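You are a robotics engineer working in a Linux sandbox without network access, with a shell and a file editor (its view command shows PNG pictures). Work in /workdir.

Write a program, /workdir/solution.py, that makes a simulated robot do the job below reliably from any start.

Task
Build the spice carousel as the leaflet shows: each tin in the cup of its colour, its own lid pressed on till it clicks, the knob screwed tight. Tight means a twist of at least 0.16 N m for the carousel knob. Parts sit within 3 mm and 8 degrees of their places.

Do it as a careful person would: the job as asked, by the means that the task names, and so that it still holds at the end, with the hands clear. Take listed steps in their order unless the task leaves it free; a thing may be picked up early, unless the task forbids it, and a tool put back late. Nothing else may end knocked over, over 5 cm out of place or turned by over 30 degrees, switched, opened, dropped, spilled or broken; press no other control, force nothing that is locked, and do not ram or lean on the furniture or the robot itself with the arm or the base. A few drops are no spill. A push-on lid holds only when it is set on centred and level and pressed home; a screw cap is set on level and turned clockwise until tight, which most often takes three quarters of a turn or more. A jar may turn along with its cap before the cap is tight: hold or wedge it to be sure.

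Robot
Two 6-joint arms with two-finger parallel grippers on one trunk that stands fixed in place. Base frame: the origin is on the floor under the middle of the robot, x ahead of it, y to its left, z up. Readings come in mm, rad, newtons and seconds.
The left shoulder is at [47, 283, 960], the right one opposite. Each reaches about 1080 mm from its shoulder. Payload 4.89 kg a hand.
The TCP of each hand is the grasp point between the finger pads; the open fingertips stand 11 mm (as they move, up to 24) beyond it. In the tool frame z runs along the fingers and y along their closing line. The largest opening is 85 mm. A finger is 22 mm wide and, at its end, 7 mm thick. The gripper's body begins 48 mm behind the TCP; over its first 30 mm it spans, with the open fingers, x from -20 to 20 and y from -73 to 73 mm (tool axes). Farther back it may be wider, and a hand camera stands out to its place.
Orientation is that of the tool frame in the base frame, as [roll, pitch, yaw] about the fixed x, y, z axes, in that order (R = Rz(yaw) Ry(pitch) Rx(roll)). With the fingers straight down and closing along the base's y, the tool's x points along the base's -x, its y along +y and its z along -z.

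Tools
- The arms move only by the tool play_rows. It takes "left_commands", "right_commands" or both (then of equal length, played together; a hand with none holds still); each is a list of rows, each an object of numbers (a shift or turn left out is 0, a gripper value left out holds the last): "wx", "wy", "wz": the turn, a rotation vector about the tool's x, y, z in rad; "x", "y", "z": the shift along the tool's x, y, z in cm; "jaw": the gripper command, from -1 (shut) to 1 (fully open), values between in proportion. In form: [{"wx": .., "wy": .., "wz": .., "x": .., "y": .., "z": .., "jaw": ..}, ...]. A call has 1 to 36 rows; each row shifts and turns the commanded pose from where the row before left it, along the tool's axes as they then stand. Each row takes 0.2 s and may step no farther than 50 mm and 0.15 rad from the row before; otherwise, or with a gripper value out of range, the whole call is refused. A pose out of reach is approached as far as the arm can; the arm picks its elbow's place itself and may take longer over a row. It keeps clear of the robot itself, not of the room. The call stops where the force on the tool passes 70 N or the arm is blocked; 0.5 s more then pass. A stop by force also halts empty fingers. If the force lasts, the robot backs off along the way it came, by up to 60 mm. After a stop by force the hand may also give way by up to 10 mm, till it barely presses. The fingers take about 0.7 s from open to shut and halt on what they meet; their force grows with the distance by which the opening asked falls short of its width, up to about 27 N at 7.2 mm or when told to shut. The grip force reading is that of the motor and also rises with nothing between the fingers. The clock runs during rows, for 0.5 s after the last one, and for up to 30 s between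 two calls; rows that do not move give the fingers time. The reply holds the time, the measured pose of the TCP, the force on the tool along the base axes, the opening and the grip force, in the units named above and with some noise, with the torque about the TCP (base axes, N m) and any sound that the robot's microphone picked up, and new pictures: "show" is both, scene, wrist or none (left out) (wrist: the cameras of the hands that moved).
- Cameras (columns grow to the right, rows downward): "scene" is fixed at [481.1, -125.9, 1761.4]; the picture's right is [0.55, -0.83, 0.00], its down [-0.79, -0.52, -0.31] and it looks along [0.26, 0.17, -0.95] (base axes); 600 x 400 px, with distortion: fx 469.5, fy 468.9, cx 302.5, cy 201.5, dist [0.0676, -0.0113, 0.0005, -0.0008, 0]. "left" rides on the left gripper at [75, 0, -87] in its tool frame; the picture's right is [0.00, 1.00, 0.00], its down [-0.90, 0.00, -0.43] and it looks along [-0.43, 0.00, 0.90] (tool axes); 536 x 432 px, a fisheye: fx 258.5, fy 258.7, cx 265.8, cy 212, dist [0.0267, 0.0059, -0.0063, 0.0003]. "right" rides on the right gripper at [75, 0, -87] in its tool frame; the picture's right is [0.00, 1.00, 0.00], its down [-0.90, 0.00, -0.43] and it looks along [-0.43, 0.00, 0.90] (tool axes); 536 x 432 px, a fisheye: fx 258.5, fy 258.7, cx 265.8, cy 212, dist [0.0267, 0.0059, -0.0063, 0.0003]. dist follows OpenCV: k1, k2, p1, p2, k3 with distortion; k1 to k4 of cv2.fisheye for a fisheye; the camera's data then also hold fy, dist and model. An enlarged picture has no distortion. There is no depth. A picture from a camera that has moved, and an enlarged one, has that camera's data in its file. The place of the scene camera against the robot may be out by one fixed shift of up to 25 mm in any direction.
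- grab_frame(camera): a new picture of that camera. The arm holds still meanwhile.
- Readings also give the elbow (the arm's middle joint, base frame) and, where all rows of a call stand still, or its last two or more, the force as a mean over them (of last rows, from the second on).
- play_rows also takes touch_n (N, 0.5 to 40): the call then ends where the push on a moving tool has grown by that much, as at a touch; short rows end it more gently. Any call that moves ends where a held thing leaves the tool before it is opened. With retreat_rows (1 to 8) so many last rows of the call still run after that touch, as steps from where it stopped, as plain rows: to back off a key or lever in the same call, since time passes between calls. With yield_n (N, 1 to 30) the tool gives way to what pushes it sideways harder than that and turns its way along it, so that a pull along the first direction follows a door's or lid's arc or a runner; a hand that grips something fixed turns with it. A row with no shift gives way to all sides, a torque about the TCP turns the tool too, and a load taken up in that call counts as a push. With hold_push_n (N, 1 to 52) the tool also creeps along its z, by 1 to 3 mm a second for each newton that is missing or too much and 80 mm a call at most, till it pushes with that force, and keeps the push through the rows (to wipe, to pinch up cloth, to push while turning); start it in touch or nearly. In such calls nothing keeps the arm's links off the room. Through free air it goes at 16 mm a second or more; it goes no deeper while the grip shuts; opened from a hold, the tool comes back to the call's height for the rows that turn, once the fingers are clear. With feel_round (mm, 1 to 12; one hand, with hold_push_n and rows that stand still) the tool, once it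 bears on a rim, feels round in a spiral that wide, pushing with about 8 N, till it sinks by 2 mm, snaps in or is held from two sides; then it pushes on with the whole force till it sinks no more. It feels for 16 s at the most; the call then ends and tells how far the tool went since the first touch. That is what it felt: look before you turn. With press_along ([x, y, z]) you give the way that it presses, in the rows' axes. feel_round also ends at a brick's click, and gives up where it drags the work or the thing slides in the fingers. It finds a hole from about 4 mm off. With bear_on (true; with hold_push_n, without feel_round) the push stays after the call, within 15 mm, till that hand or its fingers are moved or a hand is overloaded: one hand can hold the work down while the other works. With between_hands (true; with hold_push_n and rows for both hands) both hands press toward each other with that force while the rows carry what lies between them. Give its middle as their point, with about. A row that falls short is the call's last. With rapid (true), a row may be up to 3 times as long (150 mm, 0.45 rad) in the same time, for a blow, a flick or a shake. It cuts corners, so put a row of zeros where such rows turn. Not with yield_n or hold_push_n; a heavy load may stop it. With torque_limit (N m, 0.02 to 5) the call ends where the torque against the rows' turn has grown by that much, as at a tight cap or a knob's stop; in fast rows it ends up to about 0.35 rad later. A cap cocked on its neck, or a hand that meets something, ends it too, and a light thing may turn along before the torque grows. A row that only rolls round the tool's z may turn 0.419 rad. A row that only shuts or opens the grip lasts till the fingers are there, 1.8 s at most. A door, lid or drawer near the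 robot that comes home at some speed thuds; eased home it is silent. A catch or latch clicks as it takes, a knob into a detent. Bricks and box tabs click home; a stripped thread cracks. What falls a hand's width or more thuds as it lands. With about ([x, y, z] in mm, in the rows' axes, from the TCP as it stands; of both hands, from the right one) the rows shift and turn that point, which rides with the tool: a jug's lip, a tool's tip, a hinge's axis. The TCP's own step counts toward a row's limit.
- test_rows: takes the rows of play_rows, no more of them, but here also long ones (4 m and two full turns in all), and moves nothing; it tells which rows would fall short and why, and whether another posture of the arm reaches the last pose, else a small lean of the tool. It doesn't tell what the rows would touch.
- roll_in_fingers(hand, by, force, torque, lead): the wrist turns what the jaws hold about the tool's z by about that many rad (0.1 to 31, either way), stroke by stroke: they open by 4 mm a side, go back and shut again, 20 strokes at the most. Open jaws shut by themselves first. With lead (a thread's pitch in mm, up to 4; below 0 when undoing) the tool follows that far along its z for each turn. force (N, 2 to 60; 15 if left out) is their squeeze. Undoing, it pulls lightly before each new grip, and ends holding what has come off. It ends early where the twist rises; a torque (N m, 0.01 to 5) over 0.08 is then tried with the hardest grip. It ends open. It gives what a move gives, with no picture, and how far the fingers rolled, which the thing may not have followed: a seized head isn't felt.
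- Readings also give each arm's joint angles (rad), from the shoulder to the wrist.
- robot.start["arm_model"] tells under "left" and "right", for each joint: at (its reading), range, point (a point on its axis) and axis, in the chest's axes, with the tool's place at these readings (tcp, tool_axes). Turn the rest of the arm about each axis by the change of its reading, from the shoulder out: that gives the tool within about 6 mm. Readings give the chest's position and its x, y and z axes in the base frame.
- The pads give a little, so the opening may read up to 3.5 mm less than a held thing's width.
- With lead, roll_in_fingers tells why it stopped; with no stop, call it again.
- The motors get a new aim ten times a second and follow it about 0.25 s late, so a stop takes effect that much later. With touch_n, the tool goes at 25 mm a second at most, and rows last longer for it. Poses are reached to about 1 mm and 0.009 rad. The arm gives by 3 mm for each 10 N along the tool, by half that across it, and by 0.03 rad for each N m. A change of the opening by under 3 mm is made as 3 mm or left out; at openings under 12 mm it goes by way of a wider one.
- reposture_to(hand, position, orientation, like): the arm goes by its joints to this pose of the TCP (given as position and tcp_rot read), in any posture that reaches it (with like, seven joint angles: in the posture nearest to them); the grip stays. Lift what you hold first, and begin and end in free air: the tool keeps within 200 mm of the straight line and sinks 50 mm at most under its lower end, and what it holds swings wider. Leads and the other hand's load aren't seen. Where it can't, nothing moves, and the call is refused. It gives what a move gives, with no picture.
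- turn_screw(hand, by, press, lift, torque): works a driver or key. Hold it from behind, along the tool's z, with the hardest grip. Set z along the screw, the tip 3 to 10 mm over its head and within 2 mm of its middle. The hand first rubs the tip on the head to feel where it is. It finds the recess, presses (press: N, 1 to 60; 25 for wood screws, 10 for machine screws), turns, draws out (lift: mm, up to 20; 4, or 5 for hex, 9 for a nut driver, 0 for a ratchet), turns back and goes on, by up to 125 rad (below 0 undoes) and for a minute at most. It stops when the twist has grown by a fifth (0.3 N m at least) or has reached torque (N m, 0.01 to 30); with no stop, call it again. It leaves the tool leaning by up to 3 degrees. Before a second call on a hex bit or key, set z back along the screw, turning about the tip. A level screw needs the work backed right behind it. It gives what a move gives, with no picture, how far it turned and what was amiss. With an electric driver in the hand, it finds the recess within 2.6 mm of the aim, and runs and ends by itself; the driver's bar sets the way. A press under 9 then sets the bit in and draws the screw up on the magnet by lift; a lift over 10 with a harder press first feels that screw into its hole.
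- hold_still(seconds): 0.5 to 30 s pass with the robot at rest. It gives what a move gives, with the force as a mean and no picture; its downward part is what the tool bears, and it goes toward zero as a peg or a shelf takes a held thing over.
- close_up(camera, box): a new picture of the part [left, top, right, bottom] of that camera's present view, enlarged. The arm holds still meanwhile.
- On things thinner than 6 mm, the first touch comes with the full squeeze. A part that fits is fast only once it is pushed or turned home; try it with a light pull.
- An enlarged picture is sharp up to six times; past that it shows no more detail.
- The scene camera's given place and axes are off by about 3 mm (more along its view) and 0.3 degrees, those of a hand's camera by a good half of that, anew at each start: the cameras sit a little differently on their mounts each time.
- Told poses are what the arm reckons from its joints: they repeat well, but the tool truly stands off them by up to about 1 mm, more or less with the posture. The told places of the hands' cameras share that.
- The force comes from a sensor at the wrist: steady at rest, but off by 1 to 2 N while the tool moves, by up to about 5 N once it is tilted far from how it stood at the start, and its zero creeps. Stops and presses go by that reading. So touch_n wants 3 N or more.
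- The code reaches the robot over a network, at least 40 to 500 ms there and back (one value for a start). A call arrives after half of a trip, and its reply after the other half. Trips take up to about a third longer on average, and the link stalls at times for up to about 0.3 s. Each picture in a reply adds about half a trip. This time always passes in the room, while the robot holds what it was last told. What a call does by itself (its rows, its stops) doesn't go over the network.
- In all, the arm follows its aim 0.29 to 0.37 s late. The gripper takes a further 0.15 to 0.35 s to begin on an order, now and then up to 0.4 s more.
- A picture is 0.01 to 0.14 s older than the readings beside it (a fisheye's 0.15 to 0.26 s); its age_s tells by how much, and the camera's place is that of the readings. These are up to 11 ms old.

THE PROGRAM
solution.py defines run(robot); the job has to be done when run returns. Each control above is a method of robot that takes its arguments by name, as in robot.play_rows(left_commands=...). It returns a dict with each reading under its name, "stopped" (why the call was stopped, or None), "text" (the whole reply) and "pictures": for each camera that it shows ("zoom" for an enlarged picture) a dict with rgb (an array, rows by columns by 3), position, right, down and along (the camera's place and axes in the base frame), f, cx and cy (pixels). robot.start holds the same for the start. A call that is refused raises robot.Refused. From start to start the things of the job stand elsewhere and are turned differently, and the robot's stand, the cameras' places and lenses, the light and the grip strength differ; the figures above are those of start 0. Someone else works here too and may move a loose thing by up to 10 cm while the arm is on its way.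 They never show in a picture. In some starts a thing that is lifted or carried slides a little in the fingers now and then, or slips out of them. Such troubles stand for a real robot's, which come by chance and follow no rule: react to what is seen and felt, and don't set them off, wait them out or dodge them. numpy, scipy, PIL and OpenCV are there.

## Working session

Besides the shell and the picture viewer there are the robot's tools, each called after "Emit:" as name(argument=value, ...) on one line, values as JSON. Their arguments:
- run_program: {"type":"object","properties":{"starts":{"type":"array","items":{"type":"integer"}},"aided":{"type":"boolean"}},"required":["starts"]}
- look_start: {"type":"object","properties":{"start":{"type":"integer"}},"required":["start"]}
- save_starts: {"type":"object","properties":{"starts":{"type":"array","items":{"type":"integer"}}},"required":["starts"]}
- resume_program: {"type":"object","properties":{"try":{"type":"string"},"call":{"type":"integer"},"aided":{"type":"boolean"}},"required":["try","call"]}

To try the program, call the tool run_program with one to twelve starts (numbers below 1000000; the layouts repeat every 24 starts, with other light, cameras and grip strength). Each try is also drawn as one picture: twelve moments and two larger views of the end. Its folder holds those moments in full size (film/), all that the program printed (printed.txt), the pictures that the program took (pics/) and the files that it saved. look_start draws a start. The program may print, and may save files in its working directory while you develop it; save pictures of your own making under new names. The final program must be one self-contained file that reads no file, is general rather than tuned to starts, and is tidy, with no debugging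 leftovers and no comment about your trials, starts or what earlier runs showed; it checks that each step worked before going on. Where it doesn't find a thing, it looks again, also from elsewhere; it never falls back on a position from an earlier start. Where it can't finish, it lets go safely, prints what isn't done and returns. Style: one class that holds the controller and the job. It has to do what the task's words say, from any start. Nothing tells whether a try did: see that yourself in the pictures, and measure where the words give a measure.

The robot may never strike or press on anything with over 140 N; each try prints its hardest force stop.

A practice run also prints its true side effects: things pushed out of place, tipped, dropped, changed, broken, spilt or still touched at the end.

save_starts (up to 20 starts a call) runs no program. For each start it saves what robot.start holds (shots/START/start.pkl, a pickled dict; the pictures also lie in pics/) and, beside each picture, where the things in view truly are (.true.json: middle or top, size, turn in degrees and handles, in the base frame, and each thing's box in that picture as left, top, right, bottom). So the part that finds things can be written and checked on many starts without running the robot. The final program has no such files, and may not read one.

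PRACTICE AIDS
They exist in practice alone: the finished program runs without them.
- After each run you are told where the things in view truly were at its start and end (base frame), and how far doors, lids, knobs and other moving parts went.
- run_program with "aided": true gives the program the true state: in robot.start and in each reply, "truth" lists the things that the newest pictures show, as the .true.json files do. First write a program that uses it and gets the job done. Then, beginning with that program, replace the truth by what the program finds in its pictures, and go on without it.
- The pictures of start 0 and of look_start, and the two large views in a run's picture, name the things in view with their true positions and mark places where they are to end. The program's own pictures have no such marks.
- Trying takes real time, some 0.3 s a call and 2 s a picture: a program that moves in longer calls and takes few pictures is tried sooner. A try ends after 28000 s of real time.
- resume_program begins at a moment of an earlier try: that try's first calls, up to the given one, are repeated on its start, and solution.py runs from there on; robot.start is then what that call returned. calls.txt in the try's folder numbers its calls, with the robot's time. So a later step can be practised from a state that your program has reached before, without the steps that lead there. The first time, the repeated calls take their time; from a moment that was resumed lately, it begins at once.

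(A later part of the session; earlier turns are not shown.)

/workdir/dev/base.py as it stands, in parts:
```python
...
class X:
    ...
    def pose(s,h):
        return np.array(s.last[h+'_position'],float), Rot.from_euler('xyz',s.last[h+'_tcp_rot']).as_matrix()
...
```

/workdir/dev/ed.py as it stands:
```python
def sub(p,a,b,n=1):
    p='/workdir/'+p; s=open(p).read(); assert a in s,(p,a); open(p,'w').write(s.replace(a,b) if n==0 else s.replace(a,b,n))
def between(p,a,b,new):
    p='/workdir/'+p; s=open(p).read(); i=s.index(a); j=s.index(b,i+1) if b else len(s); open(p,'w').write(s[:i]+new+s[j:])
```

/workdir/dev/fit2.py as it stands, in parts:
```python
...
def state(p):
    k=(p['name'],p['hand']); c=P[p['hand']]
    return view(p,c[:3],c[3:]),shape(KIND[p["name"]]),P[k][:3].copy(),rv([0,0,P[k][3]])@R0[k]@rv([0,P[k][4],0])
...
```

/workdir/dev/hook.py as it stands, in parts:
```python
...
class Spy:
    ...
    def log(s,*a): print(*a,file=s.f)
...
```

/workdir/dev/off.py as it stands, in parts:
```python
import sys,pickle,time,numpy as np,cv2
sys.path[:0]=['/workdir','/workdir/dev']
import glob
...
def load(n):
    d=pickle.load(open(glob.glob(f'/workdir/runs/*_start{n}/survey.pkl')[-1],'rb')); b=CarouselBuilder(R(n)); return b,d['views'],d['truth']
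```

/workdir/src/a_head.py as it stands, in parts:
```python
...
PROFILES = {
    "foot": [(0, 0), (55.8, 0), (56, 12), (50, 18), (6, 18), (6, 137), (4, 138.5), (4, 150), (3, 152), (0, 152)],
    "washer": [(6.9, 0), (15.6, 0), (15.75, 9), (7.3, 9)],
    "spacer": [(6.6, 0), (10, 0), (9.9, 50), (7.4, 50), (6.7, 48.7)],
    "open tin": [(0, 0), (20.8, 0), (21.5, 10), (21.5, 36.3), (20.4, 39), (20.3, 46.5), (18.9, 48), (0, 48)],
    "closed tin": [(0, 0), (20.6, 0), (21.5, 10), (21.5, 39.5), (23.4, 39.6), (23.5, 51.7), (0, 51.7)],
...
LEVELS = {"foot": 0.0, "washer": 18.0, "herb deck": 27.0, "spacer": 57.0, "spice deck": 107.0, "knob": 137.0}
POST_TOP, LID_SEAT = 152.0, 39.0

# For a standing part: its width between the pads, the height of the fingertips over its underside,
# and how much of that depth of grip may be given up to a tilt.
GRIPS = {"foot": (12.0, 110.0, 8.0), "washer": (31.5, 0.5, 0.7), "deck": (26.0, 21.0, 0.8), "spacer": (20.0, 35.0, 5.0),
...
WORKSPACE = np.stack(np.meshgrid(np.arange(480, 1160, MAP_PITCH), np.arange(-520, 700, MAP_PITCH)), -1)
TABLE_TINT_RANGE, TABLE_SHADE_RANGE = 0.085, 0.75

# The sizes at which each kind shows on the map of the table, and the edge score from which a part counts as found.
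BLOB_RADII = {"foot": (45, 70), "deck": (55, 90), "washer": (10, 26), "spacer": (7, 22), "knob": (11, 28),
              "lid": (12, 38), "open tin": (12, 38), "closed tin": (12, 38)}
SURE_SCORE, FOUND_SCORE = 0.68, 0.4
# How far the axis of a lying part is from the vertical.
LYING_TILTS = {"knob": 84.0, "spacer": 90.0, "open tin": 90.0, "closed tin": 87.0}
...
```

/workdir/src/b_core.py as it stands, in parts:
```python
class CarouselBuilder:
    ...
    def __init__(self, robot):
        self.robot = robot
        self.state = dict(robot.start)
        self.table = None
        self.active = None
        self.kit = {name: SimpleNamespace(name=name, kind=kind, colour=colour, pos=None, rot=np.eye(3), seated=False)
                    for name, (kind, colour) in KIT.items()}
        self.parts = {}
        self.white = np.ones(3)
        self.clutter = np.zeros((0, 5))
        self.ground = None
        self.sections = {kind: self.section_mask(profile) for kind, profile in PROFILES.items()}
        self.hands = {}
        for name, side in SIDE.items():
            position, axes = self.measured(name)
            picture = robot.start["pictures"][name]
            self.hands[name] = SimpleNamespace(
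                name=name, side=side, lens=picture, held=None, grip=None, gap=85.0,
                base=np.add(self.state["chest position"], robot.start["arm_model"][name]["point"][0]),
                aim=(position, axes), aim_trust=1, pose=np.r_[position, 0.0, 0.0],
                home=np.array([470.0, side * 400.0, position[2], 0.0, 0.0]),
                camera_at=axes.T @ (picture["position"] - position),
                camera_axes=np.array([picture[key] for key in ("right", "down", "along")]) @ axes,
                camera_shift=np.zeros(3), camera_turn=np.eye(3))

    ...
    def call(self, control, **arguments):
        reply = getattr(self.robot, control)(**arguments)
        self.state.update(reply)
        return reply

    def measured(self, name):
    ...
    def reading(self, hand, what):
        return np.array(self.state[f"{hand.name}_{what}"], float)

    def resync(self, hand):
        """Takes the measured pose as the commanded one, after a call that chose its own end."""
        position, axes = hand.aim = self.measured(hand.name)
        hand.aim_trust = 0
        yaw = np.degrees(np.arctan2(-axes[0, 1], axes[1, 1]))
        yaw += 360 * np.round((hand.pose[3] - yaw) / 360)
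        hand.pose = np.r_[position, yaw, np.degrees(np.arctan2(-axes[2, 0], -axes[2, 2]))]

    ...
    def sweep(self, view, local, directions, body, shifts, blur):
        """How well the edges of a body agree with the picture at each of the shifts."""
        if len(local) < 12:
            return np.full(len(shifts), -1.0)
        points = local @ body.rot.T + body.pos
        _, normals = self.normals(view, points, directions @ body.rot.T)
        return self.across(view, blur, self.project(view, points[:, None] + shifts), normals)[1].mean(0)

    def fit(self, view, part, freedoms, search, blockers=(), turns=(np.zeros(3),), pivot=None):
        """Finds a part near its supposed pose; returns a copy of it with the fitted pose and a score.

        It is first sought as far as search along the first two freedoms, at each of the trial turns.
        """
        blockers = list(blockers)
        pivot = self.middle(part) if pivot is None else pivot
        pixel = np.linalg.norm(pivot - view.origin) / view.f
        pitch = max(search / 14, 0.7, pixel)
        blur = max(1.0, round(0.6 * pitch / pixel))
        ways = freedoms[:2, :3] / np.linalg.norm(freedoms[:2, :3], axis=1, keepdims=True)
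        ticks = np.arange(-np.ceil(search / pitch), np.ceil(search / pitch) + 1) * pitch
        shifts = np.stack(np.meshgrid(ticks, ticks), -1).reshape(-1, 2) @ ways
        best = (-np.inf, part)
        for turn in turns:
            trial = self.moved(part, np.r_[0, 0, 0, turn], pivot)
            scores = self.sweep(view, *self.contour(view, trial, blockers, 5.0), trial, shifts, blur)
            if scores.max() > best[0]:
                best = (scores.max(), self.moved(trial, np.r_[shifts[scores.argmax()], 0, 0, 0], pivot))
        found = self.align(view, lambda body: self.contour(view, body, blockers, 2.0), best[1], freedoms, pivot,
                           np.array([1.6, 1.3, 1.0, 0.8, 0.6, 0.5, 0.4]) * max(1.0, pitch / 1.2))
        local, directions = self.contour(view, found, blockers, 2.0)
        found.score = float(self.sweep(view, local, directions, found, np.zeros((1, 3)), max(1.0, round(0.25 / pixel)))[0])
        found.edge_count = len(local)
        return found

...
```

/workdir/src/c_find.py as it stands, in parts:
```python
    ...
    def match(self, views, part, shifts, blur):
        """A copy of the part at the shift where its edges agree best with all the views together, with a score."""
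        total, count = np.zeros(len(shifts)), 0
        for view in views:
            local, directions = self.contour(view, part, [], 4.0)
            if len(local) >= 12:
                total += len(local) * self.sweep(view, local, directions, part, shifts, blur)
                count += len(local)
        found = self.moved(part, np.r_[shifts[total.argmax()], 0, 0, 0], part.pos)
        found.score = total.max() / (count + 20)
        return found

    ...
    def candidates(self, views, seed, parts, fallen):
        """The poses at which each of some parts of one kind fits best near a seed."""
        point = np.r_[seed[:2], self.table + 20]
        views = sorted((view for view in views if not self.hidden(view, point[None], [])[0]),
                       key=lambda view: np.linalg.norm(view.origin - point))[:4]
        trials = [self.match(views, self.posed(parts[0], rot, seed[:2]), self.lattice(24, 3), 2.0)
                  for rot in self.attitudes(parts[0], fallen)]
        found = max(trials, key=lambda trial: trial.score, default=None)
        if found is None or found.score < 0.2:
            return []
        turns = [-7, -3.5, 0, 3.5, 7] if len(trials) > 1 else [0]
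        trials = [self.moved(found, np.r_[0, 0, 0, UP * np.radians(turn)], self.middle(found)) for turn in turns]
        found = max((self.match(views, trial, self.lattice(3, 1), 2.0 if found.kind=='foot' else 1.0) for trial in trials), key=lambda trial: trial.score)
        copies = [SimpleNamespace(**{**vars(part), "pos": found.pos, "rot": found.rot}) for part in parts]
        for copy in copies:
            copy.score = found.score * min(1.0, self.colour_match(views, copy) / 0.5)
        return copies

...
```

```bash
cd /workdir && cat > dev/st.py <<'E'
import re,sys,glob,collections,numpy as np
S=collections.defaultdict(list)
for f in [g for a in sys.argv[1:] for g in glob.glob(f'/workdir/runs/{a}*/log.txt')]:
    for l in open(f):
        m=re.match(r'\s+fit \d+ (.+?)( \(held\))? d=\[(.*?)\] rot=\[(.*?)\] sc=(\S+) n=(\d+) mid=\[(.*?)\] (?:true=\[(.*?)\] tilt=(\S+))?',l)
        if not m or not m[8]: continue
        mid=np.array(m[7].split(),float); tr=np.array(m[8].split(','),float); k=m[1].split()[-1]
        on = tr[2]>{'foot':900,'knob':790,'lid':760,'washer':755}.get(k,770)
        S[k,'held' if m[2] else 'seated' if on else 'table'].append((float(m[5]),int(m[6]),np.linalg.norm((mid-tr)[:2]),(mid-tr)[2],np.linalg.norm(np.array(m[3].split(),float)),np.linalg.norm(np.array(m[4].split(),float))))
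for k,a in sorted(S.items()):
    a=np.array(a); print(f'{k[0]:7s}{k[1]:7s} N={len(a):3d} score {a[:,0].min():.2f} {np.percentile(a[:,0],10):.2f} {np.median(a[:,0]):.2f} nmin {a[:,1].min():.0f} xyerr med {np.median(a[:,2]):.1f} max {a[:,2].max():.1f} zerr {a[:,3].min():.1f} {np.median(a[:,3]):.1f} {a[:,3].max():.1f} change {np.percentile(a[:,4],90):.1f} {a[:,4].max():.1f} rot {np.percentile(a[:,5],90):.1f} {a[:,5].max():.1f}')
E
python3 dev/st.py 016; sed -n '/ck washer/,/ck purple_tin/p' runs/016_start9/log.txt | cut -c1-200 | grep -v "plan\|n=1 " | tail -32
```

```text
deck   held    N= 16 score 0.77 0.79 0.83 nmin 607 xyerr med 0.7 max 1.5 zerr -1.5 0.2 1.0 change 1.0 1.5 rot 0.3 0.4
deck   seated  N= 44 score 0.53 0.79 0.89 nmin 315 xyerr med 0.9 max 2.1 zerr -0.9 0.3 1.0 change 1.4 2.0 rot 0.9 10.2
deck   table   N=  8 score 0.88 0.88 0.90 nmin 827 xyerr med 0.9 max 1.2 zerr -1.0 0.2 0.9 change 1.3 1.4 rot 0.4 0.5
foot   held    N=  4 score 0.44 0.47 0.56 nmin 446 xyerr med 0.8 max 1.0 zerr -0.8 0.7 4.0 change 5.8 7.6 rot 3.8 5.1
foot   table   N= 16 score 0.49 0.51 0.56 nmin 387 xyerr med 0.8 max 1.6 zerr -1.1 0.2 0.7 change 1.6 2.8 rot 0.0 0.0
knob   held    N= 12 score 0.68 0.72 0.75 nmin 104 xyerr med 0.6 max 2.4 zerr -0.4 0.7 1.7 change 1.4 4.8 rot 0.2 4.0
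knob   table   N= 12 score 0.73 0.74 0.82 nmin 107 xyerr med 0.8 max 1.8 zerr -0.1 0.4 1.5 change 2.0 5.0 rot 0.4 0.6
lid    held    N= 24 score 0.58 0.69 0.82 nmin 91 xyerr med 0.6 max 1.2 zerr -3.4 -1.1 1.3 change 2.3 2.8 rot 4.3 13.5
lid    table   N= 12 score 0.91 0.92 0.94 nmin 106 xyerr med 0.9 max 1.3 zerr -0.1 0.4 0.8 change 1.3 1.3 rot 0.0 0.0
spacer held    N=  8 score 0.87 0.88 0.91 nmin 91 xyerr med 0.8 max 2.1 zerr -0.7 0.3 1.5 change 0.9 1.3 rot 0.3 0.4
spacer seated  N=  4 score 0.89 0.89 0.89 nmin 95 xyerr med 0.6 max 1.5 zerr -0.1 0.2 0.4 change 0.8 0.8 rot 0.0 0.0
spacer table   N=  4 score 0.89 0.89 0.90 nmin 120 xyerr med 1.0 max 1.4 zerr -0.2 0.2 0.3 change 1.4 1.4 rot 0.0 0.0
tin    held    N= 48 score 0.50 0.78 0.87 nmin 67 xyerr med 1.1 max 4.2 zerr -6.9 0.7 2.2 change 2.8 8.7 rot 0.7 8.7
tin    seated  N= 48 score 0.78 0.84 0.89 nmin 73 xyerr med 0.9 max 1.8 zerr -3.0 0.7 3.3 change 2.7 8.1 rot 0.0 0.0
tin    table   N= 24 score 0.86 0.86 0.90 nmin 124 xyerr med 0.7 max 1.5 zerr -0.6 0.3 1.2 change 1.5 1.7 rot 0.0 0.0
washer held    N=  8 score 0.79 0.81 0.90 nmin 85 xyerr med 1.4 max 2.6 zerr -0.1 0.6 1.4 change 1.5 2.2 rot 0.2 0.3
washer seated  N=  4 score 0.85 0.85 0.85 nmin 85 xyerr med 0.7 max 1.5 zerr 0.1 0.9 1.1 change 1.0 1.1 rot 0.0 0.0
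washer table   N=  4 score 0.87 0.87 0.89 nmin 107 xyerr med 1.2 max 2.6 zerr 0.0 0.8 1.1 change 2.3 2.6 rot 0.0 0.0
  fit 23 washer d=[-0.6 -0.   0.4] rot=[0. 0. 0.] sc=0.87 n=107 mid=[669.4  76.  744.9] true=[670.0, 76.0, 744.0] tilt=0
  #24 42.0 play l n=4  p=[662.9, 79.4, 825.5] F=[1.5, -2.1, 1.4] T=[0.28, 0.3, 0.11] gap=55.4  | 
  #25 45.4 play l n=13 {'touch_n': 7.0} p=[662.9, 79.0, 766.1] F=[1.6, -2.1, 1.2] T=[0.26, 0.29, 0.11] gap=55.4  | 
  #27 49.0 play l n=3  p=[662.9, 79.5, 777.3] F=[1.4, -1.8, -0.1] T=[0.2, 0.22, 0.08] gap=31.3  | 
  #28 51.6 play l n=9  p=[747.6, 18.2, 936.2] F=[1.5, -1.7, 0.7] T=[0.23, 0.3, 0.07] gap=31.3  | 
  fit 29 foot d=[-0.8  0.4  0.1] rot=[0. 0. 0.] sc=0.57 n=387 mid=[776.9  57.  816.1] true=[778.0, 57.0, 816.0] tilt=0
  fit 30 washer (held) d=[-0.8  0.3  0.9] rot=[ 0.1  0.1 -0. ] sc=0.88 n=87 mid=[752.8  15.1 915.4] true=[754.0, 14.0, 914.0] tilt=1
  #31 54.1 play l n=5  p=[771.2, 60.3, 924.5] F=[1.9, -1.9, 1.4] T=[0.28, 0.39, 0.07] gap=31.3  | 
  fit 32 washer (held) d=[ 0.4 -0.6 -0.1] rot=[-0.  0. -0.] sc=0.90 n=86 mid=[777.   56.5 903.7] true=[779.0, 56.0, 903.0] tilt=0
  #33 55.6 play l n=2  p=[771.3, 60.4, 924.5] F=[1.8, -1.9, 0.9] T=[0.26, 0.35, 0.08] gap=31.3  | 
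  #34 62.2 play l n=29 {'touch_n': 7.0} p=[770.5, 61.2, 786.8] F=[1.8, -1.7, 1.0] T=[0.23, 0.35, 0.06] gap=31.0  | 
  #35 64.1 play l n=6 {'touch_n': 5.0} p=[770.5, 61.1, 783.9] F=[2.0, -1.8, 2.0] T=[0.19, 0.33, 0.06] gap=31.0 stopped in row 6 (left hand): TOUCH | 
  #37 67.7 play l n=7  p=[769.9, 61.6, 933.3] F=[1.9, -1.8, 0.6] T=[0.21, 0.29, 0.05] gap=47.2  | 
  fit 38 washer d=[-0.  -0.2  0.6] rot=[0. 0. 0.] sc=0.88 n=86 mid=[776.8  56.9 763.1] true=[777.0, 57.0, 762.0] tilt=0
== ck herb_deck call 38
  #40 74.5 play l n=19  p=[469.5, 399.4, 1036.1] F=[0.9, -0.2, 0.5] T=[0.03, 0.13, 0.0] gap=47.2  | 
  #41 79.3 play r n=20  p=[851.4, -108.0, 832.7] F=[0.4, 0.8, -1.0] T=[-0.1, -0.03, -0.04] gap=50.0  | 
  fit 42 herb deck d=[ 0.1  0.8 -1. ] rot=[0.  0.  0.1] sc=0.89 n=898 mid=[ 859.1 -112.2  754. ] true=[859.0, -113.0, 755.0] tilt=0
  #43 81.0 play r n=2  p=[852.1, -107.4, 832.4] F=[0.2, 0.7, -1.4] T=[-0.1, -0.1, -0.01] gap=50.4  | 
  #44 84.0 play r n=11 {'touch_n': 7.0} p=[852.7, -107.8, 785.4] F=[0.2, 0.6, -1.3] T=[-0.09, -0.09, -0.01] gap=50.0  | 
  #46 87.6 play r n=3  p=[852.6, -107.9, 798.1] F=[0.0, 0.4, -2.7] T=[-0.09, -0.15, 0.0] gap=25.2  | 
  #47 90.2 play r n=9  p=[751.3, -42.0, 955.4] F=[0.1, -0.1, -2.1] T=[0.03, -0.09, 0.05] gap=25.2  | 
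  fit 48 foot d=[ 0.9 -0.3 -1.1] rot=[0. 0. 0.] sc=0.55 n=434 mid=[777.8  56.7 814.9] true=[778.0, 57.0, 816.0] tilt=0
  fit 49 herb deck (held) d=[ 0.6  0.1 -1.4] rot=[-0.1 -0.  -0. ] sc=0.78 n=693 mid=[759.5 -43.2 923.5] true=[759.0, -43.0, 925.0] tilt=0
  #50 92.9 play r n=6  p=[769.6, 57.6, 945.6] F=[-0.2, 0.0, -1.7] T=[0.02, -0.08, 0.05] gap=25.2  | 
  fit 51 herb deck (held) d=[ 0.2 -0.1  0.9] rot=[-0.  -0.   0.1] sc=0.77 n=687 mid=[777.8  56.3 914.6] true=[778.0, 56.0, 915.0] tilt=0
  #52 95.0 play r n=4  p=[769.6, 57.6, 944.7] F=[0.2, 0.2, -1.9] T=[0.0, -0.06, 0.03] gap=25.2  | 
  #53 101.2 play r n=27 {'touch_n': 7.0} p=[769.4, 58.2, 815.7] F=[-0.1, 0.1, -2.0] T=[0.01, -0.09, 0.03] gap=25.2  | 
  #54 103.2 play r n=6 {'touch_n': 5.0} p=[769.4, 58.5, 812.7] F=[0.1, 0.4, -0.7] T=[-0.05, -0.13, 0.02] gap=25.2 stopped in row 6 (right hand): TOUCH | 
  #56 106.6 play r n=6  p=[769.3, 58.3, 933.9] F=[0.1, 0.6, -1.9] T=[-0.06, -0.14, -0.04] gap=41.8  | 
  fit 57 herb deck d=[-0.4  0.1 -0.8] rot=[0.  0.  0.1] sc=0.89 n=788 mid=[777.4  56.8 781.2] true=[778.0, 57.0, 782.0] tilt=0
== ck purple_tin call 57
```

```bash
cd /workdir && cat > dev/outl.py <<'E'
import re,sys,glob,numpy as np
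for f in [g for a in sys.argv[1:] for g in sorted(glob.glob(f'/workdir/runs/{a}*/log.txt'))]:
    for l in open(f):
        m=re.match(r'\s+fit \d+ (.+?)( \(held\))? d=\[(.*?)\] rot=\[(.*?)\] sc=(\S+) n=(\d+) mid=\[(.*?)\]',l)
        if m and (np.linalg.norm(np.array(m[3].split(),float))>3.6 or np.linalg.norm(np.array(m[4].split(),float))>4 or float(m[5])<(0.42 if 'foot' in l else 0.58)): print(f.split('/')[3],re.sub(r' +',' ',l.strip()))
E
python3 dev/outl.py 016
```

```text
016_start0 fit 124 green lid (held) d=[ 0. -0. -1.3] rot=[ -6.8 -11.7 0. ] sc=0.82 n=91 mid=[730.3 39.9 837.6] true=[731.0, 39.0, 841.0] tilt=1
016_start0 fit 162 herb deck d=[-0.4 -1. -0.2] rot=[ 0. 0. -0.1] sc=0.56 n=327 mid=[773.1 32.8 781.8] true=[774.0, 33.0, 782.0] tilt=0
016_start1 fit 14 foot (held) d=[-5.8 2.5 4.3] rot=[ 2.3 4.5 -0.1] sc=0.44 n=457 mid=[794. 18.9 890. ] true=[793.0, 19.0, 886.0] tilt=2
016_start1 fit 88 green tin (held) d=[-0. 0.2 0. ] rot=[-0. -0.1 0. ] sc=0.50 n=208 mid=[832.2 15.7 817.7] true=[833.0, 15.0, 816.0] tilt=1
016_start1 fit 165 herb deck d=[0.7 0.7 0.3] rot=[ 0. 0. -0.1] sc=0.53 n=370 mid=[790.9 19.2 782.3] true=[790.0, 19.0, 782.0] tilt=0
016_start6 fit 126 green lid (held) d=[ 0.1 0. -0.8] rot=[-0. -5.7 -0. ] sc=0.68 n=96 mid=[760.1 -56.7 838.4] true=[761.0, -56.0, 840.0] tilt=1
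016_start6 fit 202 orange tin (held) d=[ 3.3 0.1 -6.7] rot=[-0. 4.1 -0. ] sc=0.67 n=212 mid=[842.1 31.3 927.1] true=[838.0, 32.0, 934.0] tilt=0
016_start6 fit 204 orange tin (held) d=[-4.2 -0.2 7.6] rot=[ 0. -3.7 0. ] sc=0.88 n=194 mid=[830.8 -22.4 905.7] true=[832.0, -22.0, 905.0] tilt=4
016_start9 fit 88 green tin (held) d=[ 1.5 0. -4.1] rot=[-0.2 1.6 0. ] sc=0.73 n=207 mid=[746. 33.9 814.5] true=[744.0, 33.0, 817.0] tilt=0
016_start9 fit 105 teal tin (held) d=[ 3. -6.2 0.2] rot=[-8.2 -3. -0.1] sc=0.83 n=67 mid=[765.2 17.6 936.5] true=[764.0, 19.0, 936.0] tilt=0
016_start9 fit 107 teal tin (held) d=[ 0.4 -0.2 -3.9] rot=[ 1.4 0.5 -0. ] sc=0.95 n=82 mid=[816.5 38.4 816.8] true=[815.0, 41.0, 821.0] tilt=9
016_start9 fit 113 teal tin d=[ 1.9 7.3 -2.9] rot=[0. 0. 0.] sc=0.98 n=73 mid=[818.2 47. 796. ] true=[817.0, 47.0, 799.0] tilt=0
016_start9 fit 123 green tin d=[ 3.4 -5.6 0.3] rot=[0. 0. 0.] sc=0.84 n=264 mid=[747.2 28.5 797.3] true=[747.0, 29.0, 797.0] tilt=0
016_start9 fit 136 green tin d=[ 3.9 -5.8 0.8] rot=[0. 0. 0.] sc=0.90 n=136 mid=[747.7 28.3 799.6] true=[748.0, 28.0, 797.0] tilt=0
016_start9 fit 146 herb deck d=[-0.6 -0.6 0.1] rot=[ 0. 0. 10.2] sc=0.77 n=509 mid=[777.8 57.2 782.1] true=[778.0, 57.0, 782.0] tilt=0
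016_start9 fit 165 herb deck d=[0.8 0. 0.2] rot=[ 0. 0. -0.2] sc=0.56 n=315 mid=[778.6 57.2 782.2] true=[778.0, 58.0, 782.0] tilt=0
016_start9 fit 242 red lid (held) d=[ 1.6 -0.5 -1.7] rot=[-0.8 -4.5 0. ] sc=0.87 n=96 mid=[790.8 16.2 918.9] true=[790.0, 16.0, 920.0] tilt=3
016_start9 fit 284 knob (held) d=[-4.2 2.3 0. ] rot=[1.3 3.8 0.1] sc=0.68 n=104 mid=[ 661.1 -109.6 842.1] true=[663.0, -111.0, 842.0] tilt=1
016_start9 fit 290 knob d=[ 4.5 -2.1 0.4] rot=[0. 0. 0.] sc=0.91 n=107 mid=[ 667.9 -113.3 772.4] true=[668.0, -114.0, 772.0] tilt=0
```

```bash
cd /workdir && python3 - <<'E'
import sys; sys.path.insert(0,'/workdir/dev')
from ed import *
# ---- head
between('src/a_head.py','# The sizes at which each kind shows','# How far the axis','''# The radii at which each kind shows on the map of the table.
BLOB_RADII = {"foot": (45, 70), "deck": (55, 90), "washer": (10, 26), "spacer": (7, 22), "knob": (11, 28),
              "lid": (12, 38), "open tin": (12, 38), "closed tin": (12, 38)}
# Scores are given as shares of what a clear view of each kind yields; speckled and black parts show their edges badly.
CLEAR_SCORES = dict.fromkeys(PROFILES, 0.85) | {"foot": 0.55, "knob": 0.65, "spacer": 0.8}
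SURE_SCORE, FOUND_SCORE, FAINT_SCORE = 0.82, 0.62, 0.45
''')
sub('src/a_head.py','POST_TOP, LID_SEAT = 152.0, 39.0','''POST_TOP, LID_SEAT = 152.0, 39.0
# The knob's thread: how high the knob rests on it before it is turned, its pitch, and the twist to be given (N m).
THREAD_LENGTH, THREAD_PITCH, KNOB_TWIST = 9.5, 1.5, 0.26
ATTEMPTS = 5''',1)
sub('src/a_head.py','TABLE_TINT_RANGE, TABLE_SHADE_RANGE = 0.085, 0.75','''TABLE_TINT_RANGE, TABLE_SHADE_RANGE = 0.085, 0.75
# The hands look down from these places across the workspace, in turn from near and from far: (x, tilt, x looked at).
STATIONS = (-100, -225, -350, 25, 150, 275, 400, 525)
VANTAGES = ((700, 0, 750), (800, 12, 880))''',1)
# ---- core
sub('src/b_core.py','''        self.table = None
''','''        # Until it is measured, the table is taken to be as high as the start pose allows.
        self.table = self.state["right_position"][2] - 200
        self.heard = ""
''',1)
sub('src/b_core.py','held=None, grip=None, gap=85.0,','held=None, grip=None, gap=85.0, way_back=None, calibration=0.0,',1)
sub('src/b_core.py','''        self.state.update(reply)
''','''        self.state.update(reply)
        self.heard += " ".join(line for line in reply["text"].splitlines() if line.startswith("heard"))
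''',1)
sub('src/b_core.py','''        yaw += 360 * np.round((hand.pose[3] - yaw) / 360)
''','''        joints = np.degrees(self.reading(hand, "joint angles"))
        yaw += 360 * np.round((hand.side * (joints[6] - joints[0]) * YAWSIGN - yaw) / 360)
''',1)
sub('src/b_core.py','''        found.score = float(self.sweep(view, local, directions, found, np.zeros((1, 3)), max(1.0, round(0.25 / pixel)))[0])
''','''        score = self.sweep(view, local, directions, found, np.zeros((1, 3)), max(1.0, round(0.25 / pixel)))[0]
        found.score = score / CLEAR_SCORES[part.kind]
''',1)
sub('src/c_find.py','found.score = total.max() / (count + 20)','found.score = total.max() / (count + 20) / CLEAR_SCORES[part.kind]',1)
sub('src/c_find.py',"2.0 if found.kind=='foot' else 1.0","1.0",1)
sub('src/c_find.py',"found.score < 0.2:","found.score < 0.25:",1)
E
grep -h "left_joint\|left_tcp_rot" -r runs/016_start0/calls.txt | head -2; python3 - <<'E'
import pickle,numpy as np,glob
from scipy.spatial.transform import Rotation as R
import sys; sys.path.insert(0,'/workdir/dev')
for f in sorted(glob.glob('/workdir/runs/016_start[09]/ck_*.pkl'))[::3]:
    d,n,t=pickle.load(open(f,'rb'))
    for h in ('left','right'):
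        j=np.degrees(d['state'][h+'_joint angles']); p=d['hands'][h].pose
        if abs(p[3])>5: print(h,p[3:].round(),round(j[0]),round(j[6]),'j0-j6',round(j[0]-j[6]))
E
```

```text
right [30. -0.] 23 -7 j0-j6 30
right [30. -0.] 25 -5 j0-j6 30
left [-50.   0.] 22 -28 j0-j6 50
right [20.  8.] 27 6 j0-j6 20
right [30. 17.] 23 -7 j0-j6 30
left [-10.   1.] 19 8 j0-j6 10
right [-70. -23.] 16 86 j0-j6 -70
left [-20.  -0.] 15 -5 j0-j6 20
right [-10.  40.] 32 35 j0-j6 -3
left [10. -4.] 19 29 j0-j6 -10
left [-20.   8.] 17 -3 j0-j6 20
```

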